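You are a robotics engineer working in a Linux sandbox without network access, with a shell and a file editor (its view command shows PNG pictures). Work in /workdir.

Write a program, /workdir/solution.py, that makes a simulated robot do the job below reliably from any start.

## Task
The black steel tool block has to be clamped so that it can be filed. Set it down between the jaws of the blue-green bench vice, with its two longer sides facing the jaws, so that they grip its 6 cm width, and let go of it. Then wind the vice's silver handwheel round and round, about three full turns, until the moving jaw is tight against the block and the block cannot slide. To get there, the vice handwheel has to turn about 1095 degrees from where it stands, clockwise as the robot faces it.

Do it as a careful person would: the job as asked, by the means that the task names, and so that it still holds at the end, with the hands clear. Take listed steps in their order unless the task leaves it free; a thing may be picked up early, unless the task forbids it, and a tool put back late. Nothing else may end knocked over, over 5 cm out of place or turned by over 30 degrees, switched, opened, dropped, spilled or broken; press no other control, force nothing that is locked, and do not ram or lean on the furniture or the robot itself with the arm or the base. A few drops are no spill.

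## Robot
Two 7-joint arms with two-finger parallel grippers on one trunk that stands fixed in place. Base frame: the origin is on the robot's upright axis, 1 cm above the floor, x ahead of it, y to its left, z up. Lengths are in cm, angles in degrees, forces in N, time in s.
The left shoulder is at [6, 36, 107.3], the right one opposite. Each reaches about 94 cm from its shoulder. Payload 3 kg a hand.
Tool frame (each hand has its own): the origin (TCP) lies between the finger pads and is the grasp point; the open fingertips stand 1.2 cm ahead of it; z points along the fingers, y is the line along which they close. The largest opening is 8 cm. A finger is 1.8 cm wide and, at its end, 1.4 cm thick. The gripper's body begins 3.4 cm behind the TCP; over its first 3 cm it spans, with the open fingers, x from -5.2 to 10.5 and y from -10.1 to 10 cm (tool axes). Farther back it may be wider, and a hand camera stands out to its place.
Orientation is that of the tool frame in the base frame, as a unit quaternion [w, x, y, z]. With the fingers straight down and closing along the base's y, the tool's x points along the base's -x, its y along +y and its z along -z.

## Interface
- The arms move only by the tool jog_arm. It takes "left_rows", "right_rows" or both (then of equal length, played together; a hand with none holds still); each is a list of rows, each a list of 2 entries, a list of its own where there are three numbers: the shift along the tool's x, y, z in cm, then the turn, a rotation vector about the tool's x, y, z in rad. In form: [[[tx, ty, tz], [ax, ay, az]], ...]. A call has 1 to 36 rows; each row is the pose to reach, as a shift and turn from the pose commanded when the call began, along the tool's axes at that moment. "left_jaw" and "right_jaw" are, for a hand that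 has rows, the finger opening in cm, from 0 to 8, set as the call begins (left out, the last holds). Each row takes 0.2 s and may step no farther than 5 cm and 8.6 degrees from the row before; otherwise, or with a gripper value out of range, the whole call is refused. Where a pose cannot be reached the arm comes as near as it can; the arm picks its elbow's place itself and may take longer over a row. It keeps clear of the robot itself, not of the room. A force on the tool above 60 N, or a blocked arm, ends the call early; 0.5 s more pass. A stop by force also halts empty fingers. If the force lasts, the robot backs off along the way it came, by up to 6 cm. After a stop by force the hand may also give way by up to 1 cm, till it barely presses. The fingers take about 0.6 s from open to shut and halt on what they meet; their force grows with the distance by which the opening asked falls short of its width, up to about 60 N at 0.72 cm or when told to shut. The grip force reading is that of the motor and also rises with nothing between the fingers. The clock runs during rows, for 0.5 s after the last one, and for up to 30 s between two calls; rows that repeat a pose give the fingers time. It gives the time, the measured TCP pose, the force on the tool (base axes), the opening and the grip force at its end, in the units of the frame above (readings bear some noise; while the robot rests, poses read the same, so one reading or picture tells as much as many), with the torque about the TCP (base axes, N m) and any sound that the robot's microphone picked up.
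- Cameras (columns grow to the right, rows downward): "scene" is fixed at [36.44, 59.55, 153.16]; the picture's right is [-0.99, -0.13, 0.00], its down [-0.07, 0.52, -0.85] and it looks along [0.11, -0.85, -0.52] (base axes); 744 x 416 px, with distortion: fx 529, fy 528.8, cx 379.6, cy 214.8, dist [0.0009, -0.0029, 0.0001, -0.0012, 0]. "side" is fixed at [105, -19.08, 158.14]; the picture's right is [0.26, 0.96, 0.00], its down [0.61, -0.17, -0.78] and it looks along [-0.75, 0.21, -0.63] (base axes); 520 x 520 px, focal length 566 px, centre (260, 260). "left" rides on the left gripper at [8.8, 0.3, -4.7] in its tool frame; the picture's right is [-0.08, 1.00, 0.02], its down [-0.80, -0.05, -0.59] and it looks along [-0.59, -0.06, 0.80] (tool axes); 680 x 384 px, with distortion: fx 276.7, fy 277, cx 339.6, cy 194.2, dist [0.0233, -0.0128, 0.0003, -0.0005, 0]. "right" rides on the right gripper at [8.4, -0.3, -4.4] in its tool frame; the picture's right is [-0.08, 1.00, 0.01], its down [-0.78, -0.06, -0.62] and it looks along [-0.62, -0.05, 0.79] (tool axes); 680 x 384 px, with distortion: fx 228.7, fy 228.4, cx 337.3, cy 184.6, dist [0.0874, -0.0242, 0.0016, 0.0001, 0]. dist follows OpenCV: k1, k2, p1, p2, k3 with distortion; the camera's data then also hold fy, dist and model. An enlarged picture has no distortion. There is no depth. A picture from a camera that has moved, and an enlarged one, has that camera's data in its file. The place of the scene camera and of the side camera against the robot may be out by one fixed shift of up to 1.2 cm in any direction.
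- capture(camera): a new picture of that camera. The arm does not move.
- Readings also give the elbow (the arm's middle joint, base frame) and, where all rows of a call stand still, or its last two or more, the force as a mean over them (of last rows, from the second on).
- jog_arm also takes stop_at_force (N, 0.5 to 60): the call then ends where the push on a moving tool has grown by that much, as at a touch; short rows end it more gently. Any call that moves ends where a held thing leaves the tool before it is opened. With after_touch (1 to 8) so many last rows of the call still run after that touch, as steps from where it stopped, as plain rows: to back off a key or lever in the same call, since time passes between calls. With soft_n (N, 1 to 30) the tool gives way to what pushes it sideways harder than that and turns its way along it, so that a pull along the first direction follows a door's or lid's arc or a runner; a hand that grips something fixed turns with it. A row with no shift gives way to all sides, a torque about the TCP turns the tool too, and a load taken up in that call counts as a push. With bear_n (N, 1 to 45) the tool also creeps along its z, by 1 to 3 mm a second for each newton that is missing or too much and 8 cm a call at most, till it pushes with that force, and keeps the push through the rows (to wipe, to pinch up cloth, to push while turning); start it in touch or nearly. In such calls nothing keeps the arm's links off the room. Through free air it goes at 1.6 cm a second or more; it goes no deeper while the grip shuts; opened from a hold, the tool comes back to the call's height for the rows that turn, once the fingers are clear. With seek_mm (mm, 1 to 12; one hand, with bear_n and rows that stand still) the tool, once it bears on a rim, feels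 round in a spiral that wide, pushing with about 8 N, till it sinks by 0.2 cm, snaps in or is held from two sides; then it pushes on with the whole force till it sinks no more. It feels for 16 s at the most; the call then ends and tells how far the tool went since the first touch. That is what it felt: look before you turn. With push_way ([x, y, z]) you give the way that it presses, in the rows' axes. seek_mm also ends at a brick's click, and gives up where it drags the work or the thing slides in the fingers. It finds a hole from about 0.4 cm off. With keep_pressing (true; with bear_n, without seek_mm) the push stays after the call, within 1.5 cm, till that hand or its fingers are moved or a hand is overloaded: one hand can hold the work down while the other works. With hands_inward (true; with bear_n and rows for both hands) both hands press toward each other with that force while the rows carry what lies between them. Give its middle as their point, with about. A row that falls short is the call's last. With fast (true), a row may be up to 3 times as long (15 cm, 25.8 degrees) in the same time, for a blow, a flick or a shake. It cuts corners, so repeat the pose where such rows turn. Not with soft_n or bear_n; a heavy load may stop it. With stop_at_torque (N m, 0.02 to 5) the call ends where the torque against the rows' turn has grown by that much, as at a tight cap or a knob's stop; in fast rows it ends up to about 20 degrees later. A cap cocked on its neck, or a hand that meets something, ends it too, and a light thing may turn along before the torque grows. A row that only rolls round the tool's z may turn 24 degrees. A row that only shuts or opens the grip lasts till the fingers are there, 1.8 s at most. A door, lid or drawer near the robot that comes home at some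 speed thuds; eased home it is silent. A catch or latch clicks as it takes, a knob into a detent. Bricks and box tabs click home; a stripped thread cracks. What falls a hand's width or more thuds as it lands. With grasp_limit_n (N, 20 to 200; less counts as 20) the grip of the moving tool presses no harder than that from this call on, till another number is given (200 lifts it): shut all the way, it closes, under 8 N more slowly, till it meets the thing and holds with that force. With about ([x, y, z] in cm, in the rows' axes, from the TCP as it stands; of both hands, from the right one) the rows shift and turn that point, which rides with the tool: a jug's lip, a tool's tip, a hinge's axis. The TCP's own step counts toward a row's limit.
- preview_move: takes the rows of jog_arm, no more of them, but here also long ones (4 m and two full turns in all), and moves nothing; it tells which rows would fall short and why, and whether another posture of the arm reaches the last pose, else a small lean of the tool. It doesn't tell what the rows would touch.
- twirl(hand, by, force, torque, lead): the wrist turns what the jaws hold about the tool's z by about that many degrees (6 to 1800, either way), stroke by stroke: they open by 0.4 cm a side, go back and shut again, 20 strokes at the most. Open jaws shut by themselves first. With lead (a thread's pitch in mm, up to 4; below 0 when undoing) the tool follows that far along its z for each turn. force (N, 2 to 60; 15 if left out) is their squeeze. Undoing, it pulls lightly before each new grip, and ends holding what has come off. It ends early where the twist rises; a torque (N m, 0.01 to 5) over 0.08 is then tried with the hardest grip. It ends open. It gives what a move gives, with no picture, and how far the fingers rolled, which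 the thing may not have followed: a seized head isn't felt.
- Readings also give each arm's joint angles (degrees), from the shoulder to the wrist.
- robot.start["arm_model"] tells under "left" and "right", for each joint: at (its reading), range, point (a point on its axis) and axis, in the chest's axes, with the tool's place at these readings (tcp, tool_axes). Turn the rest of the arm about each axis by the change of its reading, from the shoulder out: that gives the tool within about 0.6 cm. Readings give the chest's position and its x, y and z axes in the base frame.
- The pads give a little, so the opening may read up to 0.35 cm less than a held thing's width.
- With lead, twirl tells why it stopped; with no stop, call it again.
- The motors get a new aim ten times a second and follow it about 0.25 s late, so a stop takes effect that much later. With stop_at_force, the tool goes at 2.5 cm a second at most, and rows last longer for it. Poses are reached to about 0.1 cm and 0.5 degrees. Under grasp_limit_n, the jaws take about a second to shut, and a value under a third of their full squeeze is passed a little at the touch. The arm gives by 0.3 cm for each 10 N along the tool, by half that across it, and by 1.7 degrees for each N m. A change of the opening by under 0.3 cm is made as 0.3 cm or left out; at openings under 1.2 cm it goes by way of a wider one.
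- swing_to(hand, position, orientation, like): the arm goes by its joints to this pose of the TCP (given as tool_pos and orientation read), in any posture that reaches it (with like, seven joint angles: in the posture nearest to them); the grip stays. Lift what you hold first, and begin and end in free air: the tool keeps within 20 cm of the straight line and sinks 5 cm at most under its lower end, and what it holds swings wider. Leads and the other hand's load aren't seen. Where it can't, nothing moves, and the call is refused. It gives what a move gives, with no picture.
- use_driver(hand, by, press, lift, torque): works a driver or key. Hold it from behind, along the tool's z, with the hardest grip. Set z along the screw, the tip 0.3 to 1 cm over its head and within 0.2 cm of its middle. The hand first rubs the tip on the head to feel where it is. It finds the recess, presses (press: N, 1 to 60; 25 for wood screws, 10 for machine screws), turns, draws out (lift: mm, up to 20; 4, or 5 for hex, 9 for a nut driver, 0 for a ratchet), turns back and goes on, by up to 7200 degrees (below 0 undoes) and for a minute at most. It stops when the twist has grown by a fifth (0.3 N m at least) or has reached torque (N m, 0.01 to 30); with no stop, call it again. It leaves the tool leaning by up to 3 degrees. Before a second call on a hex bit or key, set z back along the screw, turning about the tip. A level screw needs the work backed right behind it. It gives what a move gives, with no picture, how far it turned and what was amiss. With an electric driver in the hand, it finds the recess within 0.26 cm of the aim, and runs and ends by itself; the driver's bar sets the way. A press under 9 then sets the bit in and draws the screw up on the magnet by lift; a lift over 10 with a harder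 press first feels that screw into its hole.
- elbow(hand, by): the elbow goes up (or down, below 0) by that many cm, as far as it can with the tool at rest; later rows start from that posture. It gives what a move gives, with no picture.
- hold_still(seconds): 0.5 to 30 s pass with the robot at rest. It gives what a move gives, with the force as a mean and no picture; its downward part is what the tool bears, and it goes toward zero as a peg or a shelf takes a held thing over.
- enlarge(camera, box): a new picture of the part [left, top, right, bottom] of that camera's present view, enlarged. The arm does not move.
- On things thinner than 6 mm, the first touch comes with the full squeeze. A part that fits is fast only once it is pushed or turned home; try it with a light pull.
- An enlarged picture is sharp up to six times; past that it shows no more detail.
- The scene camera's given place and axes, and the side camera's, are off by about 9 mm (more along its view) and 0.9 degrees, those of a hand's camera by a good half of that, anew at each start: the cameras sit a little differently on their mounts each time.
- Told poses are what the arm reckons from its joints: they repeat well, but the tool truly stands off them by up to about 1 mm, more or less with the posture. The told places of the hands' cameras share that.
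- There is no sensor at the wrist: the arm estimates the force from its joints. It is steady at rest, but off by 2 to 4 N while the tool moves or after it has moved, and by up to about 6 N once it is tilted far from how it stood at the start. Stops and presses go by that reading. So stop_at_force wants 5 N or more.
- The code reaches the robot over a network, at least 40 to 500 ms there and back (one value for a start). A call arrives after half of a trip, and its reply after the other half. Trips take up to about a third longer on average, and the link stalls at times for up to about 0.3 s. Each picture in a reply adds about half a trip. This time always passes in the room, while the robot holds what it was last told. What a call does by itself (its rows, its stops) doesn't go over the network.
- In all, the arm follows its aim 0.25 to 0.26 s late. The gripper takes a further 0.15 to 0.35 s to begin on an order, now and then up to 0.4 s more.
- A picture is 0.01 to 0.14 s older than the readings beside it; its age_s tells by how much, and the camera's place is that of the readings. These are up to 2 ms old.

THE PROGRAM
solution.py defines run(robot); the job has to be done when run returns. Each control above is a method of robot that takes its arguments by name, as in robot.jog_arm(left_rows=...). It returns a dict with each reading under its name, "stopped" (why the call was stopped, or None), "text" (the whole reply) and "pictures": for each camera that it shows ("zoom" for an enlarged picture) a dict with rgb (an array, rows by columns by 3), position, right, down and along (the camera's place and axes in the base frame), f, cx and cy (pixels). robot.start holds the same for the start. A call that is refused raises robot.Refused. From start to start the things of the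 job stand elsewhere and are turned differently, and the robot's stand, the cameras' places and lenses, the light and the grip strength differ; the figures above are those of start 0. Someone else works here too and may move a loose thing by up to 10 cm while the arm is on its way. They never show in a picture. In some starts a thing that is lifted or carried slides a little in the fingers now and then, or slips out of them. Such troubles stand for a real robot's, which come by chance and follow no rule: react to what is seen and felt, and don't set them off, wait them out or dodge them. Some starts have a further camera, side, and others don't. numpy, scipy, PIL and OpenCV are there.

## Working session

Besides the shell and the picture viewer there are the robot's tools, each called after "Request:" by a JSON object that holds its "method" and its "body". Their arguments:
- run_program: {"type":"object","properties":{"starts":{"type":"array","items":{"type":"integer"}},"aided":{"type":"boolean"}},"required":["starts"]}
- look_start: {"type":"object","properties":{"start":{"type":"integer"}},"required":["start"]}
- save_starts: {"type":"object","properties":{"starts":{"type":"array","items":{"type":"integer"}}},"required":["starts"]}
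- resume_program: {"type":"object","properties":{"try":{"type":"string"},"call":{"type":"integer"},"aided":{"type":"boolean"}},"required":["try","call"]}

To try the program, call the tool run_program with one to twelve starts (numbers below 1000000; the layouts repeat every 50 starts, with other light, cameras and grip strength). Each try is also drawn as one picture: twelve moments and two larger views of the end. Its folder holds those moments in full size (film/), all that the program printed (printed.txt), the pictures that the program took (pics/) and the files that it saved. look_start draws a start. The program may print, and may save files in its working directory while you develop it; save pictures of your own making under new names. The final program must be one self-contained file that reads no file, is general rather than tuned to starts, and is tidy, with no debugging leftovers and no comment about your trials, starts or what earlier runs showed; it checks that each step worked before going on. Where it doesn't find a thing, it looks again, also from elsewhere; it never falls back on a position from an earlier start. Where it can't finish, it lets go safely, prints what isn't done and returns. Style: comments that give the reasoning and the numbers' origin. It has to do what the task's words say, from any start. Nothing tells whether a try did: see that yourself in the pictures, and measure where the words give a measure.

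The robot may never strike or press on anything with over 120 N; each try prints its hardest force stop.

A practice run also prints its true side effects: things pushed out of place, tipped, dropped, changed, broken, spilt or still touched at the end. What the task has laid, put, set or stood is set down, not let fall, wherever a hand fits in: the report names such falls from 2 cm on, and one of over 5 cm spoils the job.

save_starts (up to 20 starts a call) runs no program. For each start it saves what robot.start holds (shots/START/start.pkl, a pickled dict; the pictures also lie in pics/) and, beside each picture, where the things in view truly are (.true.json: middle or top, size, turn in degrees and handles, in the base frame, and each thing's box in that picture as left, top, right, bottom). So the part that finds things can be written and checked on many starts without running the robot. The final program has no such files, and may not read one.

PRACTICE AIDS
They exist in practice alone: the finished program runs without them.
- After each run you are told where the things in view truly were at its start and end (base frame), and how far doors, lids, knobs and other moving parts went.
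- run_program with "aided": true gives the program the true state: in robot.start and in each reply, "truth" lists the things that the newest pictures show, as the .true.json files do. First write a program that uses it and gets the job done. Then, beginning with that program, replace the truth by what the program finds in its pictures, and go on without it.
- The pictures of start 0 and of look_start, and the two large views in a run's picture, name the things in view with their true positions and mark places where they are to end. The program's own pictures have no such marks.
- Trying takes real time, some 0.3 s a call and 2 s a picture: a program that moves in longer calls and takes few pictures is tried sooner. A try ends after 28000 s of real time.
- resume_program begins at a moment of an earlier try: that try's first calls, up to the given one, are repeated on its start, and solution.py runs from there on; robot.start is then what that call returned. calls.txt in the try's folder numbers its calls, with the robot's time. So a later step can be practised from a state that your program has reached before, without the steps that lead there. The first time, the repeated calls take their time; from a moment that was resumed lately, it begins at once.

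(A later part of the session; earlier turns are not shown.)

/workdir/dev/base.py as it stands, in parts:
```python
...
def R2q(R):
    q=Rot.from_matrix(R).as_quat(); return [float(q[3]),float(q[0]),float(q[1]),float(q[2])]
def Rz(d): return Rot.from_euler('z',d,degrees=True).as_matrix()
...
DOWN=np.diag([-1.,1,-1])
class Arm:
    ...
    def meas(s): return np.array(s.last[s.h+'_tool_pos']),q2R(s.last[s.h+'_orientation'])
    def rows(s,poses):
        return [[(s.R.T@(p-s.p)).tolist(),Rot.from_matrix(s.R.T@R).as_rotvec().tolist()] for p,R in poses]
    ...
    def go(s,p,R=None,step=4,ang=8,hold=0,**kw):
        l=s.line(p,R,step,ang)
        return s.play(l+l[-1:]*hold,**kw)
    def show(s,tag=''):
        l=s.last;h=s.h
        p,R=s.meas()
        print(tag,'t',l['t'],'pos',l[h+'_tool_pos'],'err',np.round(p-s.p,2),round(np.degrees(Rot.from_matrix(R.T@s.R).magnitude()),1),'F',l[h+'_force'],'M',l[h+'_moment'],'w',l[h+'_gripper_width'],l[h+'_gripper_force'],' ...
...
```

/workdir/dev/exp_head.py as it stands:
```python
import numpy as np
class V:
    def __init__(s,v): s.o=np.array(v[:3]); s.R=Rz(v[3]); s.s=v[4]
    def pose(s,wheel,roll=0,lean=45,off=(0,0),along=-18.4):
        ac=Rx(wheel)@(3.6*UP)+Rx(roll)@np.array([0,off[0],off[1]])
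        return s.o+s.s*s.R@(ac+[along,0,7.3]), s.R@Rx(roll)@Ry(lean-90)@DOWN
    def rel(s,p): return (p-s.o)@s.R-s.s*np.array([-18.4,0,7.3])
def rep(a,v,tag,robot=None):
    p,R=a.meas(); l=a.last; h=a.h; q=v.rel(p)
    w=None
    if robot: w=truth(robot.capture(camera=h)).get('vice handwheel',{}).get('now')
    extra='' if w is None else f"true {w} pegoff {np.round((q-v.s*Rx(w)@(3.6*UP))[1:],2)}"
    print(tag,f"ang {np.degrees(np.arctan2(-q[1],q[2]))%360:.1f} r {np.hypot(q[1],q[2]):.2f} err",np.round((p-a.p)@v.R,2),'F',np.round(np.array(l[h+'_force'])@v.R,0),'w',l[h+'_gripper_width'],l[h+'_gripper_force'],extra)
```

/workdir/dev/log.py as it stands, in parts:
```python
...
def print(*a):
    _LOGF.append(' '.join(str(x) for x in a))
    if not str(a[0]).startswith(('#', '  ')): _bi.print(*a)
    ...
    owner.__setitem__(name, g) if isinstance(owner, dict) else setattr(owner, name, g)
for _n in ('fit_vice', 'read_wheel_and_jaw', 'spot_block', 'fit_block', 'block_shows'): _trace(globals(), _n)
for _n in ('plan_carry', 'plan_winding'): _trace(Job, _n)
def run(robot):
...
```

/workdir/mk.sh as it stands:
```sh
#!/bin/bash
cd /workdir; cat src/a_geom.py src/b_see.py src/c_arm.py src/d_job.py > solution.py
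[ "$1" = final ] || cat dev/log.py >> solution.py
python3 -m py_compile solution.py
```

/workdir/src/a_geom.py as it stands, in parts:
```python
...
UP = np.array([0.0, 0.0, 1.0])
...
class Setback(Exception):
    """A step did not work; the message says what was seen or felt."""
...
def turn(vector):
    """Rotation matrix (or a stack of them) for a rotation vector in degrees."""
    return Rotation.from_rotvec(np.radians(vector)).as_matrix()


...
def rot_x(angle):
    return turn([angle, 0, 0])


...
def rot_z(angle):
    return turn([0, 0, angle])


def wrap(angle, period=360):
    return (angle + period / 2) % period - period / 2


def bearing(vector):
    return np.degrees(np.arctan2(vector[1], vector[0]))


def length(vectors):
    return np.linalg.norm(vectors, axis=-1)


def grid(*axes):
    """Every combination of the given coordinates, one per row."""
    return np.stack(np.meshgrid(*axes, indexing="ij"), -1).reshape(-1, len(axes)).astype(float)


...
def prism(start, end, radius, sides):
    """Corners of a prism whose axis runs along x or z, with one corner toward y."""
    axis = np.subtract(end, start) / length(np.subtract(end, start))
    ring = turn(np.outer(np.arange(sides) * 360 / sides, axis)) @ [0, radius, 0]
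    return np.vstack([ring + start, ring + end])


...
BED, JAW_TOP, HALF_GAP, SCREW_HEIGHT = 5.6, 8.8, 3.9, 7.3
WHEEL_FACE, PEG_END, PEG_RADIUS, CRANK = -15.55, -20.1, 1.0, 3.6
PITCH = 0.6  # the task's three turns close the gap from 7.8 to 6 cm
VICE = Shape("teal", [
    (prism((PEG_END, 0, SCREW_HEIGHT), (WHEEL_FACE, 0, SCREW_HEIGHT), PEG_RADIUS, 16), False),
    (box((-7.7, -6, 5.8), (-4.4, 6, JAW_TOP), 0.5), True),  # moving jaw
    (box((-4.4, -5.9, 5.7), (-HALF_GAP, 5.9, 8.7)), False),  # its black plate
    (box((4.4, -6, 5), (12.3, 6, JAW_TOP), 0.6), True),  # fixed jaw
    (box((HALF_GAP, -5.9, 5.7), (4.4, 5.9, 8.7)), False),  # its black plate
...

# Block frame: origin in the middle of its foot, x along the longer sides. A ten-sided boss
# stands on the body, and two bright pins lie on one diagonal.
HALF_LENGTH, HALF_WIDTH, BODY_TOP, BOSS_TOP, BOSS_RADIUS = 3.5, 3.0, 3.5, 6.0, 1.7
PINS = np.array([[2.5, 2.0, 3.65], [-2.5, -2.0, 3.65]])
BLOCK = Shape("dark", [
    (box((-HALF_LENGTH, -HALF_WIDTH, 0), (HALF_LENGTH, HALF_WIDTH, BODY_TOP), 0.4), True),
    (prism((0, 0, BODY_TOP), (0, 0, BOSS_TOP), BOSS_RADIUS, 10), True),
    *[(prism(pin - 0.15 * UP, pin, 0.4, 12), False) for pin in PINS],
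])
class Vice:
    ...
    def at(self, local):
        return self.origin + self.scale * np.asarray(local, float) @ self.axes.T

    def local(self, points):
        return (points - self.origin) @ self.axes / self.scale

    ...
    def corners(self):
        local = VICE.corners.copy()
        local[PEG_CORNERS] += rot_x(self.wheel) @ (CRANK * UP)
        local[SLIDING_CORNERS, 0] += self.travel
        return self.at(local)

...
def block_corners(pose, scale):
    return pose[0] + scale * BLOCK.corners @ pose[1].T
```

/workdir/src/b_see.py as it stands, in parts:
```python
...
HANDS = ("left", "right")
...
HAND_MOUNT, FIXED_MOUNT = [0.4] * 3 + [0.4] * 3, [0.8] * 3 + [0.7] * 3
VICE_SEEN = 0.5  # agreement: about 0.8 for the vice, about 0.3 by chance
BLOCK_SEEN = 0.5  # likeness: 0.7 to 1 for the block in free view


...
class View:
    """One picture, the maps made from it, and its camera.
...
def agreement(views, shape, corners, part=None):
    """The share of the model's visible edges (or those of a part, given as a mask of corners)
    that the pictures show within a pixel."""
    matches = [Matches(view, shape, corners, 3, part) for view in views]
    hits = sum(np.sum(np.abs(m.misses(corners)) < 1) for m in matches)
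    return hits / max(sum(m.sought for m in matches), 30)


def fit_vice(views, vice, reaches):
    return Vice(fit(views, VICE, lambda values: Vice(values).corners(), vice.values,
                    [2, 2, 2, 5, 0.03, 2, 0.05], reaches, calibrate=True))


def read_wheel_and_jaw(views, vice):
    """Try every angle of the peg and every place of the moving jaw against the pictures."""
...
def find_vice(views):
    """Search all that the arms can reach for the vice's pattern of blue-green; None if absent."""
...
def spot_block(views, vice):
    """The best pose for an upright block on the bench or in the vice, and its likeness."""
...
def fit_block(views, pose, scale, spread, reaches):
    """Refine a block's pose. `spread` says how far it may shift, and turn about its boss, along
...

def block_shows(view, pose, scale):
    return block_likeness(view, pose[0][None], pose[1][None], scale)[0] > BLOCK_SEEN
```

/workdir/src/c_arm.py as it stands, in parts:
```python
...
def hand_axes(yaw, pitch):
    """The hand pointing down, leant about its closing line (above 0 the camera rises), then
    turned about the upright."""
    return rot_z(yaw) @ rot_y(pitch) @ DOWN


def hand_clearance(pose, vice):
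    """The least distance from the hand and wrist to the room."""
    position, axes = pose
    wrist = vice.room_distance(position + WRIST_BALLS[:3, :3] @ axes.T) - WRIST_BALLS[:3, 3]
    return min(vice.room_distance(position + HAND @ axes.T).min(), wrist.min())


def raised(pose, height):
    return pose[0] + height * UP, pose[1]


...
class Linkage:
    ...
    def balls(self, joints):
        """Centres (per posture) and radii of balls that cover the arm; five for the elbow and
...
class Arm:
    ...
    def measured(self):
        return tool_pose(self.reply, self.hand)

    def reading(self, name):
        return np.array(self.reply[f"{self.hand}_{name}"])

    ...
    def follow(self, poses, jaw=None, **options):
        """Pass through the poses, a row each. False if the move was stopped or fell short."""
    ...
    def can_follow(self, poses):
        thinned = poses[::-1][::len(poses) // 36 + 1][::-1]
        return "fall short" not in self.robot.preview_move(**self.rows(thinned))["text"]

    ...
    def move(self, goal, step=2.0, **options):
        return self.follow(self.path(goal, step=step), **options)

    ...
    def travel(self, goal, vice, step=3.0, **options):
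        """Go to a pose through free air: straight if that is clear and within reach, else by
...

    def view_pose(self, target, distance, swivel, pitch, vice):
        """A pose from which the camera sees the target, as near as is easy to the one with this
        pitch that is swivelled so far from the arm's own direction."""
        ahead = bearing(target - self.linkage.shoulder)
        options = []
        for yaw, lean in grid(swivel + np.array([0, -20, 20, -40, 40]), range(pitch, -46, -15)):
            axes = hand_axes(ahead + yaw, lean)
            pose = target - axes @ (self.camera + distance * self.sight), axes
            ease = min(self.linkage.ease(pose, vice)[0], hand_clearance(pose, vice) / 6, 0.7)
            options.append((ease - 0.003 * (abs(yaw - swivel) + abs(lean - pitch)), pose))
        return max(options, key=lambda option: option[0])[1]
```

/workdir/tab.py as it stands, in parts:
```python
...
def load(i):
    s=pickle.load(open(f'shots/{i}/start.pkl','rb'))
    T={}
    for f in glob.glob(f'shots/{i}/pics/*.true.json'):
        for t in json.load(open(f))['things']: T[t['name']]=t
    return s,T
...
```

View /workdir/pics/m.png

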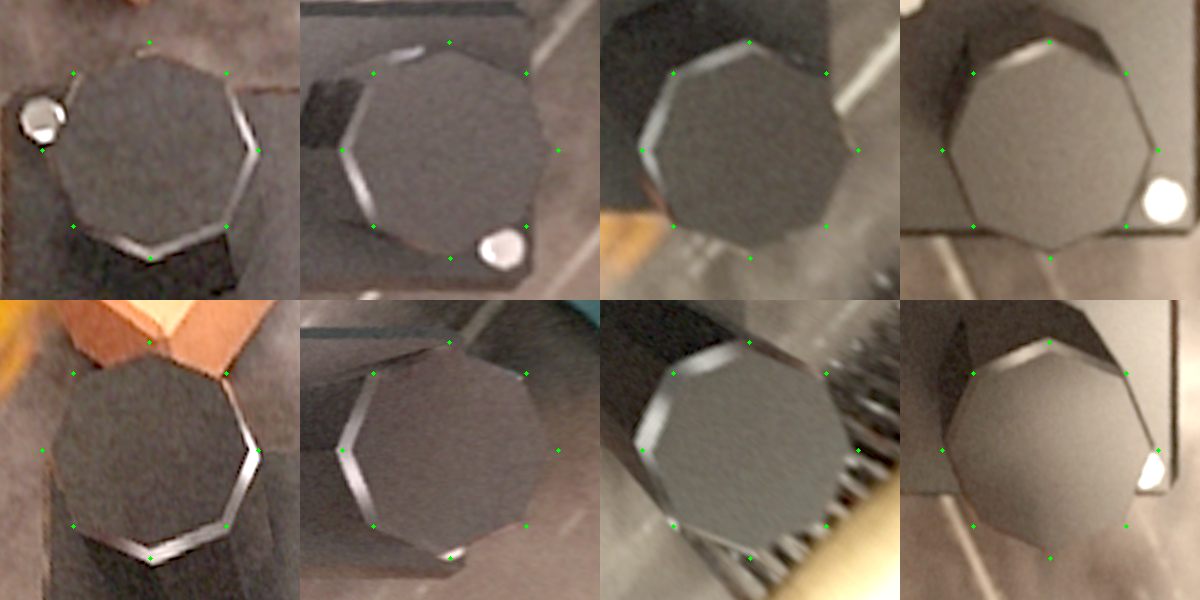

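```bash
cd /workdir && cat dev/base.py dev/exp_head.py > solution.py; cat >> solution.py <<'E'
import re
def run(robot):
    v=V([35.02, -66.306, 90.614, -49.0, 1.076]); a=Arm(robot,'left'); b=Arm(robot,'right')
    for az in (-15,-35,-50,-75,-100,-140):
        p=np.array([6,-36,107.3])+Rz(az)@[30,0,48]
        if az==-15: b.go(p,Rz(az)@DOWN)
        else:
            try: b.last=robot.swing_to(hand='right',position=p.tolist(),orientation=R2q(Rz(az)@DOWN),like=[az,-28,0,70,0,130,0]); b.p,b.R=b.meas()
            except robot.Refused as e: print('refused',str(e)[:100]); continue
        print('az',az,[round(x) for x in b.last['right_joint angles']])
        for lean in (45,55,65,75):
            line=f' l{lean}:'
            for roll in (0,-30,-60,-90,-115):
                al=-18.4-0.04*max(lean-45,0)
                ps=[v.pose(0,roll,lean,(0,9),al)]+[v.pose(t,roll,lean,along=al) for t in range(0,361,30)]
                t=robot.preview_move(left_rows=a.rows(ps))['text']
                m=re.search(r'fall short: row ([\d, ]+)\(row \d+: (.*?); short by ([\d.]+)',t)
                line+=f' r{roll} '+('OK' if not m else f"{len(m[1].split(','))}x{m[3]}{'' if 'other arm' in m[2] else '*'}")
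            print(line)
E
```

```text
(no output)
```

Request:
{"method": "resume_program", "body": {"try": "007_start7", "call": 57, "aided": true}}

```text
start 7: the program ran to its end; ended at 97 s after 26 calls; force stops 0; side effects: none; picture: runs/010_start7/film.png
truly, at the start (base frame, cm): tool block middle [43.2, -42.6, 93.8], turned -30.0 degrees; vice jaws top [35.0, -66.3, 96.6], turned -139.0 degrees; vice handwheel middle [24.3, -54.0, 98.8], turned to -0.0 degrees (shut 0.0, open 360.0); vice jaw middle [30.9, -61.6, 98.4], slid to -0.0 (shut -1.6, open 2.7); wire brush middle [59.8, -55.4, 92.8], turned -173.0 degrees
truly, at the end (base frame, cm): tool block middle [34.9, -66.3, 99.8], turned -139.0 degrees; vice jaws top [35.0, -66.3, 96.6], turned -139.0 degrees; vice handwheel middle [24.3, -54.0, 98.8], turned to -0.0 degrees (shut 0.0, open 360.0); vice jaw middle [30.9, -61.6, 98.4], slid to -0.0 (shut -1.6, open 2.7); wire brush middle [59.8, -55.4, 92.8], turned -173.0 degrees; oilstone middle [59.5, -40.2, 91.8], turned -147.0 degrees
truly, parts that move: vice handwheel turns from 0 (shut) to 360 (open) degrees: -0 at the start, -0 to -0 on the way, -0 at the end; vice jaw slides from -16 (shut) to 27 (open) mm: -0 at the start, -0 to -0 on the way, -0 at the end; finishing bench right drawer slides from 0 (shut) to 399 (open) mm: 0 at the start, 0 to 0 on the way, 0 at the end
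STOP None [('right hand out of reach, approached as far as the arm can', 'row 4 (row 4: the arm would meet the other arm; short by 2.1 cm and 0.0 degrees)')]
az -15 [27, -13, -27, 53, -9, 139, 8]
 l45: r0 14x4.9 r-30 13x9.7 r-60 13x7.4 r-90 13x5.9 r-115 14x1.2*
 l55: r0 14x4.9 r-30 13x9.4 r-60 13x5.4 r-90 9x4.1 r-115 8x3.3
 l65: r0 14x2.5 r-30 13x6.1 r-60 10x3.8 r-90 7x2.3 r-115 6x1.7
 l75: r0 14x2.9 r-30 13x4.4 r-60 8x2.0 r-90 6x0.6 r-115 3x1.9
refused it found no way there; nothing moved
refused it found no way there; nothing moved
refused it found no way there; nothing moved
refused it found no way there; nothing moved
refused it found no way there; nothing moved
```

```bash
cd /workdir && python3 - <<'E'
import pickle,numpy as np
s=pickle.load(open('shots/7/start.pkl','rb')); m=s['arm_model']['right']
print(m['range']); print(m['at']); print(np.round(m['axis'],2).tolist()); print(s['right_tool_pos'],s['left_tool_pos'])
E
python3 - <<'E'
s=open('/workdir/solution.py').read()
s=s.replace("for az in (-15,-35,-50,-75,-100,-140):","for az in (-35,-50,-75,-105,-140):")
s=s.replace("[30,0,48]","[33,0,35]").replace("like=[az,-28,0,70,0,130,0]","like=[az,-28,0,92,0,116,0]")
s=s.replace("    for az in","    a.go(a.p+[8,14,0])\n    for az in")
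open('/workdir/solution.py','w').write(s)
E
```

```text
[[-164.0, 164.0], [-99.0, 99.0], [-164.0, 164.0], [6.0, 174.0], [-164.0, 164.0], [-33.0, 179.0], [-209.0, 119.0]]
[-3.53, -27.72, -6.79, 105.89, -3.25, 101.58, -10.22]
[[0.0, 0.0, 1.0], [0.06, 1.0, 0.0], [-0.46, 0.03, 0.89], [0.17, 0.98, 0.06], [0.96, -0.17, 0.2], [0.18, 0.98, -0.0], [0.0, -0.0, -1.0]]
[42.51, -44.9, 134.21] [41.05, -0.16, 136.2]
```

Request:
{"method": "resume_program", "body": {"try": "007_start7", "call": 57, "aided": true}}

```text
start 7: the program ran to its end; ended at 114 s after 86 calls; force stops 0; side effects: none; picture: runs/011_start7/film.png
truly, at the start (base frame, cm): tool block middle [43.2, -42.6, 93.8], turned -30.0 degrees; vice jaws top [35.0, -66.3, 96.6], turned -139.0 degrees; vice handwheel middle [24.3, -54.0, 98.8], turned to -0.0 degrees (shut 0.0, open 360.0); vice jaw middle [30.9, -61.6, 98.4], slid to -0.0 (shut -1.6, open 2.7); wire brush middle [59.8, -55.4, 92.8], turned -173.0 degrees
truly, at the end (base frame, cm): tool block middle [34.9, -66.3, 99.8], turned -139.0 degrees; vice jaws top [35.0, -66.3, 96.6], turned -139.0 degrees; vice handwheel middle [24.3, -54.0, 98.8], turned to -0.0 degrees (shut 0.0, open 360.0); vice jaw middle [30.9, -61.6, 98.4], slid to -0.0 (shut -1.6, open 2.7); oilstone middle [59.5, -40.2, 91.8], turned -147.0 degrees; wire brush middle [59.8, -55.4, 92.8], turned -173.0 degrees; blast cabinet door middle [-11.1, -92.2, 114.7], turned to 0.0 degrees (shut 0.0, open 110.0)
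truly, parts that move: vice handwheel turns from 0 (shut) to 360 (open) degrees: -0 at the start, -0 to -0 on the way, -0 at the end; vice jaw slides from -16 (shut) to 27 (open) mm: -0 at the start, -0 to -0 on the way, -0 at the end; blast cabinet door turns from 0 (shut) to 110 (open) degrees: 0 at the start, 0 to 0 on the way, 0 at the end
az -35 [-34, -27, -1, 92, 0, 116, 0]
 l45: r0 14x8.1 r-30 14x1.9 r-60 5x1.0 r-90 1x1.9 r-115 OK
 l55: r0 14x5.0 r-30 13x9.7 r-60 6x4.2 r-90 4x1.6 r-115 OK
 l65: r0 14x3.7* r-30 13x5.6 r-60 11x2.6 r-90 2x0.5 r-115 OK
 l75: r0 14x5.0* r-30 10x2.0 r-60 4x1.4 r-90 OK r-115 OK
az -50 [-52, -27, 1, 92, 1, 115, 0]
 l45: r0 14x12.2 r-30 14x2.8 r-60 9x2.0 r-90 3x1.1 r-115 1x1.0
 l55: r0 14x11.9 r-30 14x1.0 r-60 8x5.7 r-90 8x2.3 r-115 OK
 l65: r0 14x11.0 r-30 13x8.0 r-60 13x4.5 r-90 5x2.0 r-115 OK
 l75: r0 14x5.0* r-30 13x2.6 r-60 9x0.3 r-90 OK r-115 OK
az -75 [-72, -27, -2, 92, -1, 115, 1]
 l45: r0 14x14.5 r-30 14x9.6 r-60 14x6.0 r-90 8x1.2 r-115 4x1.5
 l55: r0 14x14.3 r-30 14x9.1 r-60 14x4.8 r-90 9x3.0 r-115 1x0.8
 l65: r0 14x13.9 r-30 14x8.2 r-60 14x2.4 r-90 7x1.2 r-115 OK
 l75: r0 14x13.3 r-30 14x6.1 r-60 13x8.2 r-90 2x1.6 r-115 OK
az -105 [-101, -27, -2, 92, -1, 115, 1]
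 l45: r0 14x13.1 r-30 14x8.6 r-60 14x5.1 r-90 6x9.4 r-115 3x1.9
 l55: r0 14x13.0 r-30 14x8.6 r-60 14x3.9 r-90 8x7.9 r-115 3x3.2
 l65: r0 14x13.5 r-30 14x7.3 r-60 14x2.2 r-90 7x5.9 r-115 2x1.4
 l75: r0 14x12.4 r-30 14x6.2 r-60 13x9.2 r-90 6x3.8 r-115 OK
refused it found no way there; nothing moved
```

```bash
cd /workdir && python3 - <<'E'
p='src/a_geom.py'; s=open(p).read()
s=s.replace("A ten-sided boss\n# stands on the body, and two bright pins lie on one diagonal.","An eight-sided boss\n# stands on the body, with corners on both axes, and two bright pins lie on one diagonal.")
s=s.replace("3.5, 3.0, 3.5, 6.0, 1.7\n","3.5, 3.0, 3.5, 6.0, 1.8\nBOSS_FLATS = 2 * BOSS_RADIUS * np.cos(np.pi / 8)\nSLACK = 2 * (HALF_GAP - HALF_WIDTH)  # how far the moving jaw goes till it clamps\n")
s=s.replace("    (prism((0, 0, BODY_TOP), (0, 0, BOSS_TOP), BOSS_RADIUS, 10), True),\n","""    (np.vstack([prism(BODY_TOP * UP, (BOSS_TOP - 0.15) * UP, BOSS_RADIUS, 8),
                prism(BODY_TOP * UP, BOSS_TOP * UP, BOSS_RADIUS - 0.15, 8)]), True),  # chamfered
""")
open(p,'w').write(s)

p='src/b_see.py'; s=open(p).read()
s=s.replace('''VICE_SEEN = 0.5  # agreement: about 0.8 for the vice, about 0.3 by chance
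BLOCK_SEEN = 0.5  # likeness: 0.7 to 1 for the block in free view
''','''# A thing counts as seen if over half of its edges show. By chance, one edge in three is found
# within 1 pixel where 3 are searched.
SEEN = 0.55
''')
s=s.replace("VICE_SEEN","SEEN")
i=s.index("def block_shows")
s=s[:i]+'''def block_agreement(view, pose, scale):
    return agreement([view], BLOCK, block_corners(pose, scale))
'''+"\n"
open(p,'w').write(s)
E
cat > src/d_job.py <<'E'

# ------------------------------------------------------------------ the job

LIFT = JAW_TOP + 1.2  # the height over the bench at which the block's foot is carried
RESTING = [1, 1, 0.1, 0.2, 0.2, 8]  # how unsure a standing block's pose is: shifts, then turns
HANGING = [0.3, 0.3, 0.5, 3, 3, 3]  # the same for one in the fingers
PEG_GRIP = -18.4  # where the peg is held: the pads are wholly on it, the hand clears the wheel
TIGHT = 43  # push on the peg that counts as tight: a firm hand, yet under the robot's 60 N stop


def boss_grasp(block, facet, pitch, scale):
    """The hand closing on two flats of the boss, with the fingertips 3 mm over the body. Held
    there, the fingers stay above the vice's jaws."""
    tip = 1.2 * np.cos(np.radians(pitch)) + 0.9 * abs(np.sin(np.radians(pitch)))
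    foot, axes = block
    return (foot + (scale * BODY_TOP + 0.3 + tip) * axes[:, 2],
            axes @ hand_axes(22.5 + 45 * facet, pitch))


def peg_grasp(vice, wheel, roll, lean, offset=0.0):
    """The hand on the peg at this angle of the wheel. It leans off the screw's axis by `lean`,
    toward the side `roll` degrees clockwise from the top, and stands `offset` to that side.
    Its closing line is square to the screw, and its camera is on the side away from the wheel."""
    across = rot_x(wheel) @ (CRANK * UP) + rot_x(roll) @ (offset * UP)
    along = PEG_GRIP - 0.04 * max(lean - 45, 0)  # more lean brings the hand's body to the wheel
    return (vice.at(across + [along, 0, SCREW_HEIGHT]),
            vice.axes @ rot_x(roll) @ hand_axes(0, lean - 90))


class Stroke:
    """The part of a turn that is cranked with one grip, from the angle `wheel` on.

    The peg is fixed in the wheel, so between the pads of a hand that doesn't turn it rolls along
    the pad that presses harder. Counted from the hand's side of the wheel, it changes pads 45
    degrees into each half turn. The hand rolls with it, or the two would wedge. Each half turn
    is cut into a stroke from -15 to 105 degrees (there and back) and one from 105 to 165, so
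    that the peg never rolls more than 30 degrees, 5 mm, from the pads' middle.
    """

    def __init__(self, vice, wheel, roll, lean):
        self.vice, self.begin, self.roll, self.lean = vice, wheel, roll, lean
        half, into = divmod(wheel - roll + 15 + 12, 180)  # a rest of 12 degrees joins the next
        self.zero, self.sign, self.long = roll + 180 * half, (-1) ** int(half % 2), into < 120
        self.end = self.zero + (105 if self.long else 165)

    def pose(self, wheel):
        angle = wheel - self.zero
        rolled = self.sign * (30 - abs(angle - 45) if self.long else 135 - angle)
        return peg_grasp(self.vice, wheel, self.roll, self.lean, PEG_RADIUS * np.radians(rolled))

    def heading(self, wheel):
        ahead = self.pose(wheel + 1)[0] - self.pose(wheel)[0]
        return ahead / length(ahead)

    def wheel_at(self, position):
        """The wheel's angle, told from where the hand truly is."""
        return min(np.arange(self.begin - 10, self.end + 20),
                   key=lambda wheel: length(self.pose(wheel)[0] - position))


class Job:
    def __init__(self, robot):
        self.robot = robot
        self.arms = [Arm(robot, hand) for hand in HANDS]
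        self.mounts = {camera: np.zeros(6) for camera in robot.start["pictures"]}
        self.vice = None
        self.vice_views = []  # the pictures that the vice is fitted to
        self.arm = None  # the arm at work
        self.failed = []  # the plans that met with a setback; others are then preferred
        self.to_do = "the block is not in the vice, and the vice is not wound tight"

    def do(self):
        """Look where the block is and take the step that is then due, till the job is done.
        After a setback this starts afresh from what is seen."""
        self.locate_vice()
        views, tight = self.vice_views, False
        for _ in range(12):
            block = self.locate_block(views)
            seated = self.is_seated(block)
            self.to_do = "the vice is not wound tight" if seated else "the block is not in the vice"
            if seated and tight:
                return
            try:
                if seated:
                    tight = self.wind()
                else:
                    self.load(block)
            except Setback as setback:
                print(f"Looking again, since {setback}.")
            views = self.look_round()
        raise Setback("there were too many setbacks")

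    # ---- looking

    def look(self, camera):
        picture = self.robot.capture(camera=camera)["pictures"][camera]
        return View(camera, picture, self.mounts[camera], self.arms[camera == "right"].reply)

    def look_round(self):
        return [self.look(camera) for camera in self.mounts]

    def look_at(self, target, swivel=0, pitch=15):
        """Take a close picture of a point of the vice frame with the hand at work."""
        arm = self.arm
        arm.travel(arm.view_pose(self.vice.at(target), swivel, pitch, self.vice), self.vice, jaw=8)
        return self.look(arm.hand)

    def locate_vice(self):
        """Find the vice in the first pictures, or else after swivelling the hands in place."""
        start = self.robot.start
        views = [View(c, picture, self.mounts[c], start) for c, picture in start["pictures"].items()]
        self.vice = find_vice(views)
        for swivel in (-40, 80):
            if self.vice is None:
                for arm in self.arms:
                    arm.move((arm.pose[0] + [-4, 0, 2], rot_z(swivel) @ arm.pose[1]), stop_at_force=20)
                views += self.look_round()
                self.vice = find_vice(views)
        if self.vice is None:
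            raise Setback("the vice was not found")
        self.vice_views = views
        self.vice = read_wheel_and_jaw(views, self.vice)

    def locate_block(self, views):
        """Find the block in these pictures, or else from several places over the bench."""
        block, likeness = spot_block(views, self.vice)
        if likeness > 1:  # as good as a clear sight from two cameras
            return block
        for target, swivel in (((0, 3, 6), 40), ((-2, 16, 3), 0), ((-2, 28, 3), -40),
                               ((0, 3, 6), -30), ((8, 18, 3), 20), ((-4, 16, 3), 60)):
            arm = self.arm or self.arms[0]
            try:
                self.take_over(arm, [arm.view_pose(self.vice.at(target), swivel, 15, self.vice)])
                return self.confirm_block(self.look_at(target, swivel), block)
            except Setback:
                continue
        raise Setback("no upright block was seen on the bench or in the vice")

    def confirm_block(self, view, expected):
        """The block's pose in a close picture: near where it is expected, or else elsewhere."""
        scale = self.vice.scale
        guesses = [pose for pose in (expected, spot_block([view], self.vice)[0]) if pose is not None]
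        poses = [fit_block([view], pose, scale, RESTING, (5, 3, 3, 2)) for pose in guesses]
        shares = [block_agreement(view, pose, scale) for pose in poses]
        if max(shares, default=0) < SEEN:
            raise Setback("the block is not where it was")
        return poses[np.argmax(shares)]

    # ---- sharing the room between the arms

    def take_over(self, arm, poses, target=(-4, 0, 7)):
        """Get an arm ready to work at the poses: the other one makes room, and the arm's camera
        is calibrated on the point `target` of the vice. Those views differ in yaw and in pitch,
        for only a turning hand tells its camera's mounting error from the vice's place."""
        angles = () if arm.calibrated else ((0, 25), (55, 0), (-45, 0))
        survey = [arm.view_pose(self.vice.at(target), *pair, self.vice) for pair in angles]
        postures = [arm.linkage.ease(pose, self.vice)[1] for pose in survey + poses]
        self.park(self.arms[arm is self.arms[0]], *arm.linkage.balls(np.array(postures)))
        self.arm = arm
        good = 0
        for swivel, pitch in angles:
            try:
                view = self.look_at(target, swivel, pitch)
            except Setback:
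                continue  # two views are enough
            self.vice_views.append(view)
            self.vice = fit_vice(self.vice_views, self.vice, (14, 9, 6, 4, 3, 2))
            good += agreement([view], VICE, self.vice.corners()) > SEEN
        if angles and good < 2:
            raise Setback(f"the {arm.hand} camera got no good views of the vice")
        arm.calibrated = True

    def park(self, arm, centres, radii):
        """Swing an idle arm about its shoulder, no farther than leaves 12 cm to these balls."""
        def gap(joints):
            own, own_radii = arm.linkage.balls(joints[None])
            return (length(centres[:, :, None] - own[0]) - radii[:, None] - own_radii).min()

        if gap(arm.reading("joint angles")) > 12:
            return
        options = []
        for outward, reach, height in grid(range(-30, 106, 15), (33, 45), (20, 35, 48)):
            yaw = arm.side * outward
            pose = arm.linkage.shoulder + rot_z(yaw) @ [reach, 0, height], hand_axes(yaw, 0)
            ease, joints = arm.linkage.ease(pose, self.vice)
            merit = min(2 * ease, gap(joints) / 12, hand_clearance(pose, self.vice) / 8, 1)
            options.append((merit - 0.002 * length(pose[0] - arm.pose[0]), pose))
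        arm.travel(max(options, key=lambda option: option[0])[1], self.vice, step=4)

    # ---- putting the block into the vice

    def seat(self, flipped):
        """The block's pose in the middle of the gap, longer sides to the jaws."""
        vice = self.vice
        return vice.at((vice.travel / 2, 0, BED)), rot_z(vice.yaw + (-90 if flipped else 90))

    def is_seated(self, block):
        """On the bed, wholly between the jaws, and so nearly square that they will align it."""
        x, y, z = self.vice.local(block[0])
        askew = wrap(bearing(block[1][:, 0]) - self.vice.yaw - 90, 180)
        return abs(x) < 1.4 and abs(y) < 1.3 and abs(z - BED) < 0.6 and abs(askew) < 8

    def load(self, block):
        """Bring the block from where it stands into the vice, and let go of it."""
        plan = arm, facet, pitch, flipped = self.plan_carry(block)
        ends = [boss_grasp(place, facet, pitch, self.vice.scale)
                for place in (block, self.seat(flipped))]
        place = self.vice.local(block[0])  # calibrating moves the block along with the vice
        home = None
        try:
            self.take_over(arm, ends + [raised(pose, LIFT) for pose in ends])
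            block = self.pick_up((self.vice.at(place), block[1]), facet, pitch)
            home = arm.pose
            self.carry(block, flipped)
            home = None
        except Setback:
            self.failed.append(plan[:2])
            raise
        finally:
            self.let_go(arm, home)

    def plan_carry(self, block):
        """Choose the arm, the boss's facet, the hand's pitch and the way round for the block
        that leave most to spare at both ends, with little lean and little turning."""
        vice, options = self.vice, []
        for arm, pitch in itertools.product(self.arms, (0, -12, 15, 30, 45)):
            def rate(place, facet):
                pose = boss_grasp(place, facet, pitch, vice.scale)
                low, joints = arm.linkage.ease(pose, vice)
                rise = (LIFT - vice.local(place[0])[2]) * vice.scale
                high = arm.linkage.ease(raised(pose, rise), vice)[0]
                return min(low, high, hand_clearance(pose, vice), 0.85), joints[6]

            picks = [rate(block, facet) for facet in range(8)]
            puts = [rate(self.seat(False), facet) for facet in range(8)]
            now = arm.reading("joint angles")[6]
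            for facet, flipped in itertools.product(range(8), (False, True)):
                (pick_ease, begin), (put_ease, end) = picks[facet], puts[(facet + 4 * flipped) % 8]
                cost = 0.004 * abs(pitch) + 0.001 * abs(end - begin) + 0.0005 * abs(begin - now)
                merit = min(pick_ease, put_ease) * (1 - cost + 0.2 * (arm is self.arm))
                merit *= 0.7 ** self.failed.count((arm, facet))
                options.append((merit, (arm, facet, pitch, flipped)))
        merit, plan = max(options, key=lambda option: option[0])
        if merit <= 0:
            raise Setback("neither arm reaches both the block and the vice")
        return plan

    def pick_up(self, block, facet, pitch):
        """Take the block by its boss and give its pose as gripped. It is looked at at each stage
        of the way down, since someone may move it meanwhile."""
        arm, scale = self.arm, self.vice.scale

        def look_again(leeway):
            foot, axes = self.confirm_block(self.look(arm.hand), block)
            askew = wrap(bearing(axes[:, 0]) - bearing(block[1][:, 0]), 180)
            if length(foot - block[0]) > leeway or abs(askew) > 10 * leeway:
                raise Setback("the block stands elsewhere now")
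            return foot, rot_z(askew) @ block[1]

        arm.travel(raised(boss_grasp(block, facet, pitch, scale), LIFT), self.vice, jaw=8)
        block = look_again(2.5)
        # At 4 cm the fingertips are over the boss; they pass it with 1.3 cm to spare a side.
        for height, step, leeway in ((4, 2.0, 1.0), (0, 0.5, 0.5)):
            if not arm.move(raised(boss_grasp(block, facet, pitch, scale), height), step,
                            jaw=BOSS_FLATS * scale + 2.6, stop_at_force=12):
                raise Setback("the hand was stopped on its way down to the block")
            block = look_again(leeway)
        arm.grip(0, grasp_limit_n=200)
        self.check_grip()
        return block

    def holds_block(self, arm):
        # The pads give by up to 0.35 cm; over the corners the boss is 0.3 cm wider.
        return abs(arm.reading("gripper_width") - BOSS_FLATS * self.vice.scale) < 0.45

    def check_grip(self):
        if not self.holds_block(self.arm):
            raise Setback("the block is not between the fingers")

    def carry(self, block, flipped):
        """Lift the gripped block, bring it over the gap and lower it till the bed bears it."""
        arm, vice = self.arm, self.vice
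        seat = self.seat(flipped)

        def hand_for(goal):
            return goal[0] - goal[1] @ grip[1].T @ grip[0], goal[1] @ grip[1].T

        def held():
            position, axes = arm.measured
            return position + axes @ grip[0], axes @ grip[1]

        def grip_on(pose):
            position, axes = arm.measured
            return (pose[0] - position) @ axes, axes.T @ pose[1]

        grip = grip_on(block)
        arm.move(raised(arm.pose, (LIFT - vice.local(block[0])[2]) * vice.scale), 1.5)
        self.check_grip()
        arm.travel(hand_for(raised(seat, (LIFT - BED) * vice.scale)), vice, step=2)
        self.check_grip()
        # The block may have slid in the fingers: see how it hangs, and aim with that.
        grip = grip_on(fit_block([self.look(arm.hand)], held(), vice.scale, HANGING,
                                 (14, 9, 6, 4, 3, 2)))
        arm.move(hand_for(raised(seat, (LIFT - BED) * vice.scale)))
        self.check_grip()
        if arm.move(hand_for(raised(seat, 0.7)), 0.5, stop_at_force=9):
            arm.move(hand_for(raised(seat, -1)), 0.15, stop_at_force=9)
        self.check_grip()
        if held()[0][2] - seat[0][2] > 1.5:  # half the height of the jaws
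            raise Setback("the block met something above the bed")

    def let_go(self, arm, home):
        """Open the hand and raise it. A block that isn't borne yet first goes back to where the
        hand took it (`home`)."""
        vice = self.vice
        if home is not None and self.holds_block(arm):
            height = vice.at((0, 0, LIFT + BOSS_TOP))[2]
            arm.move(raised(arm.pose, height - arm.pose[0][2]))
            arm.move(raised(home, height - home[0][2]))
            arm.move(raised(home, -1), 0.3, stop_at_force=9)
        arm.grip(BOSS_FLATS * vice.scale + 2.6)
        rise = (LIFT + BOSS_TOP + 2 - vice.local(arm.pose[0])[2]) * vice.scale
        if rise > 0:
            arm.move(raised(arm.pose, rise))

    # ---- winding

    def wind(self):
        """Crank the handwheel till it is tight and let go. True if the moving jaw is then seen
        to stand at the block, so that it was the block that stopped it."""
        plan = arm, roll, lean = self.reach_peg()
        try:
            self.crank(roll, lean)
        except Setback:
            self.failed.append(plan)
            raise
        finally:
            arm.move(arm.measured)  # take the push off first
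            arm.grip(4.5)
            arm.move((arm.pose[0] + 8 * self.vice.axes @ rot_x(roll) @ UP, arm.pose[1]))
            self.vice_views = []  # they show the wheel and the jaw where they no longer are
        self.inspect_vice()
        return abs(self.vice.travel - SLACK) < PITCH / 3

    def inspect_vice(self):
        """See from above how wheel and jaw stand, and that the block is between the jaws."""
        view = self.look_at((-7, 0, 8), swivel=10, pitch=25)
        self.vice_views.append(view)
        self.vice = fit_vice(self.vice_views, read_wheel_and_jaw([view], self.vice), (3, 2))
        if not self.is_seated(self.confirm_block(view, self.seat(False))):
            raise Setback("the block has left its place between the jaws")

    def plan_winding(self):
        """Ways (arm, roll, lean) to hold the peg all round its circle, easiest first. From the
        top is best: a pad then pushes the peg squarely as the vice comes tight."""
        options = []
        for plan in itertools.product(self.arms, range(-120, 121, 30), (45, 30, 60)):
            arm, roll, lean = plan
            ease = min(arm.linkage.ease(peg_grasp(self.vice, wheel, roll, lean), self.vice)[0]
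                       for wheel in range(0, 360, 60))
            cost = 0.003 * abs(roll) + 0.01 * abs(lean - 45)
            options.append((ease * (1 - cost) * 0.7 ** self.failed.count(plan), plan))
        options.sort(key=lambda option: -option[0])
        return [plan for merit, plan in options if merit > 0]

    def reach_peg(self):
        """Bring an open hand round the peg, in the first way that the robot finds possible."""
        inspected = False
        for arm, roll, lean in self.plan_winding():
            def beside(offset):  # the peg comes in between the fingers sideways
                return peg_grasp(self.vice, self.vice.wheel, roll, lean, offset)

            def circle():
                return [peg_grasp(self.vice, self.vice.wheel + angle, roll, lean)
                        for angle in range(0, 361, 30)]

            if not inspected or arm is not self.arm:
                self.take_over(arm, circle()[::3] + [beside(7)], (-13, 0, 8))
                self.inspect_vice()
                inspected = True
            if not arm.can_follow([beside(7)] + circle()):
                continue
            try:
                arm.travel(beside(7), self.vice, jaw=4.5)
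            except Setback:
                continue
            if arm.can_follow(circle()):  # asked again, now from the posture that it came to
                if arm.move(beside(0), 0.5, stop_at_force=15):
                    return arm, roll, lean
                arm.move(beside(7))
        raise Setback("no hand can follow the handwheel's peg")

    def crank(self, roll, lean):
        """Wind briskly while the jaw runs free, and then by feel till the vice is tight."""
        vice = self.vice
        wheel = vice.wheel
        near = wheel + 360 * (SLACK - vice.travel - 0.06) / PITCH  # the jaw is seen to 0.6 mm
        while wheel < near + 240:
            stroke = Stroke(vice, wheel, roll, lean)
            if wheel < near - 12:
                self.grip_peg(stroke, 20)  # the lightest grip there is, for the pads brake the peg
                wheel = self.sweep(stroke, min(stroke.end, near))
            else:
                # Where no pad lies square to the peg's way, friction has to carry the push.
                self.grip_peg(stroke, 22 + 18 * np.sin(np.radians(wheel + 30 - roll)) ** 2)
                wheel, tight = self.press_on(stroke)
                if tight:
                    return
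        raise Setback("the handwheel did not come tight")

    def grip_peg(self, stroke, force):
        arm = self.arm
        arm.follow([arm.measured], jaw=2 * PEG_RADIUS * self.vice.scale + 1.2)
        arm.move(stroke.pose(stroke.begin))
        stroke.idle_force = arm.reading("force")  # what the arm reads with nothing touched
        arm.grip(0, grasp_limit_n=float(force))
        self.check_peg()

    def check_peg(self):
        if abs(self.arm.reading("gripper_width") - 2 * PEG_RADIUS * self.vice.scale) > 0.4:
            raise Setback("the peg is not between the fingers")

    def sweep(self, stroke, end):
        """Crank to the angle `end` and give the angle reached. The arm gives by 0.5 cm under the
        pads' drag, so it aims 7 degrees beyond."""
        angles = np.linspace(stroke.begin, end + 7, int((end - stroke.begin) / 7) + 3)[1:]
        went = self.arm.follow([stroke.pose(wheel) for wheel in angles], stop_at_force=35)
        self.check_peg()
        wheel = stroke.wheel_at(self.arm.measured[0])
        if not went or wheel <= end - 12:
            raise Setback("the handwheel stuck before the jaw reached the block")
        return wheel

    def press_on(self, stroke):
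        """Push the peg on in steps of 3 mm, each adding 10 N at the most, and read the force at
        rest: a stop by force would back the hand off and undo the wheel. Give the angle reached,
        and whether the wheel came tight."""
        arm, wheel = self.arm, stroke.begin
        while wheel < stroke.end - 4:
            heading = stroke.heading(wheel)
            if not arm.move((arm.pose[0] + 0.3 * heading, arm.pose[1])):
                raise Setback("the hand was stopped while it tightened")
            self.check_peg()
            wheel, force = stroke.wheel_at(arm.measured[0]), arm.reading("force")
            if (stroke.idle_force - force) @ heading > TIGHT:
                return wheel, True
            if length(force) > 53:
                break  # the rest is force across the peg's way, which a new grip takes off
        return wheel, False


def run(robot):
    job = Job(robot)
    try:
        job.do()
        print("The block is clamped in the vice.")
    except (Setback, robot.Refused) as reason:
        print(f"Not done: {job.to_do}, because {reason}.")
E
python3 - <<'E'
p='/workdir/src/c_arm.py'; s=open(p).read()
s=s.replace('''    def view_pose(self, target, distance, swivel, pitch, vice):
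        """A pose from which the camera sees the target, as near as is easy to the one with this
        pitch that is swivelled so far from the arm's own direction."""''','''    def view_pose(self, target, swivel, pitch, vice):
        """A pose from which the camera sees the target 25 cm off, as near as is easy to the one
        with this pitch that is swivelled so far outward from the arm's own direction."""''')
s=s.replace("hand_axes(ahead + yaw, lean)","hand_axes(ahead + self.side * yaw, lean)").replace("distance * self.sight","25 * self.sight")
open(p,'w').write(s)
p='/workdir/dev/log.py'; s=open(p).read()
s=s.replace("'block_shows'","'block_agreement'").replace("('plan_carry', 'plan_winding')","('plan_carry', 'plan_winding', 'reach_peg', 'sweep', 'press_on')")
open(p,'w').write(s)
E
./mk.sh; cat dev/t_plan.py dev/t_see.py
```

```text
import sys,time;sys.path.insert(0,'.')
from tab import load
exec(''.join(open('src/'+f).read() for f in('a_geom.py','b_see.py','c_arm.py','d_job.py')))
class R: pass
for i in (map(int,sys.argv[1:]) if sys.argv[1:] else range(40)):
    s,T=load(i);j=T['vice jaws'];b=T['tool block'];r=R();r.start=s
    job=Job(r);job.vice=v=Vice([*j['top'][:2],b['foot_top_z'][0],j['yaw']+90,j['size'][0]/10,0,0])
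    blk=(np.r_[b['centre'][:2],b['foot_top_z'][0]],rot_z(b['yaw']));t=time.time()
    def pl(blk):
        try: a,f,p,fl=job.plan_carry(blk)
        except Setback: return 'FAIL'
        e=[a.linkage.ease(raised(boss_grasp(x,f,p,v.scale),h),v) for x,h in((blk,10),(job.seat(fl),4))]
        return f"{a.hand[0]} p{p} e{e[0][0]:.2f},{e[1][0]:.2f} j7 {e[0][1][6]:.0f},{e[1][1][6]:.0f} c{hand_clearance(boss_grasp(blk,f,p,v.scale),v):.1f}"
    w=job.plan_winding()
    print(i,pl(blk),'| moved',pl((blk[0]+[5,8,0],blk[1])),'|',[(a.hand[0],x,y) for a,x,y in w[:2]],round(time.time()-t))
import sys,time;sys.path.insert(0,'.')
from tab import load
exec(open('src/a_geom.py').read()+open('src/b_see.py').read())
cams=sys.argv[1].split(',')
for i in (map(int,sys.argv[2:]) if sys.argv[2:] else range(40)):
    s,T=load(i);j=T['vice jaws'];b=T['tool block']
    sc=np.linalg.norm((np.array(j['top'])-T['vice handwheel']['handles'][0])[:2])/18.35
    tv=np.r_[j['top'][:2],b['foot_top_z'][0],j['yaw']+90,sc]
    t=time.time();views=[View(c,p,np.zeros(6),s) for c,p in s['pictures'].items() if c in cams]
    v=find_vice(views)
    if v is None: print(i,'NONE');continue
    t1=time.time();pose,sco=spot_block(views,v)
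    print(i,(v.values-tv).round(2),[round(float(agreement([w],VICE,v.corners())),2) for w in views],'B',(pose[0]-b['centre'])[:2].round(1),round(wrap(bearing(pose[1][:,0])-b['yaw'],180)),round(sco,2),[round(float(block_likeness(w,pose[0][None],pose[1][None],v.scale)[0]),1) for w in views],round(t1-t),round(time.time()-t1))
```

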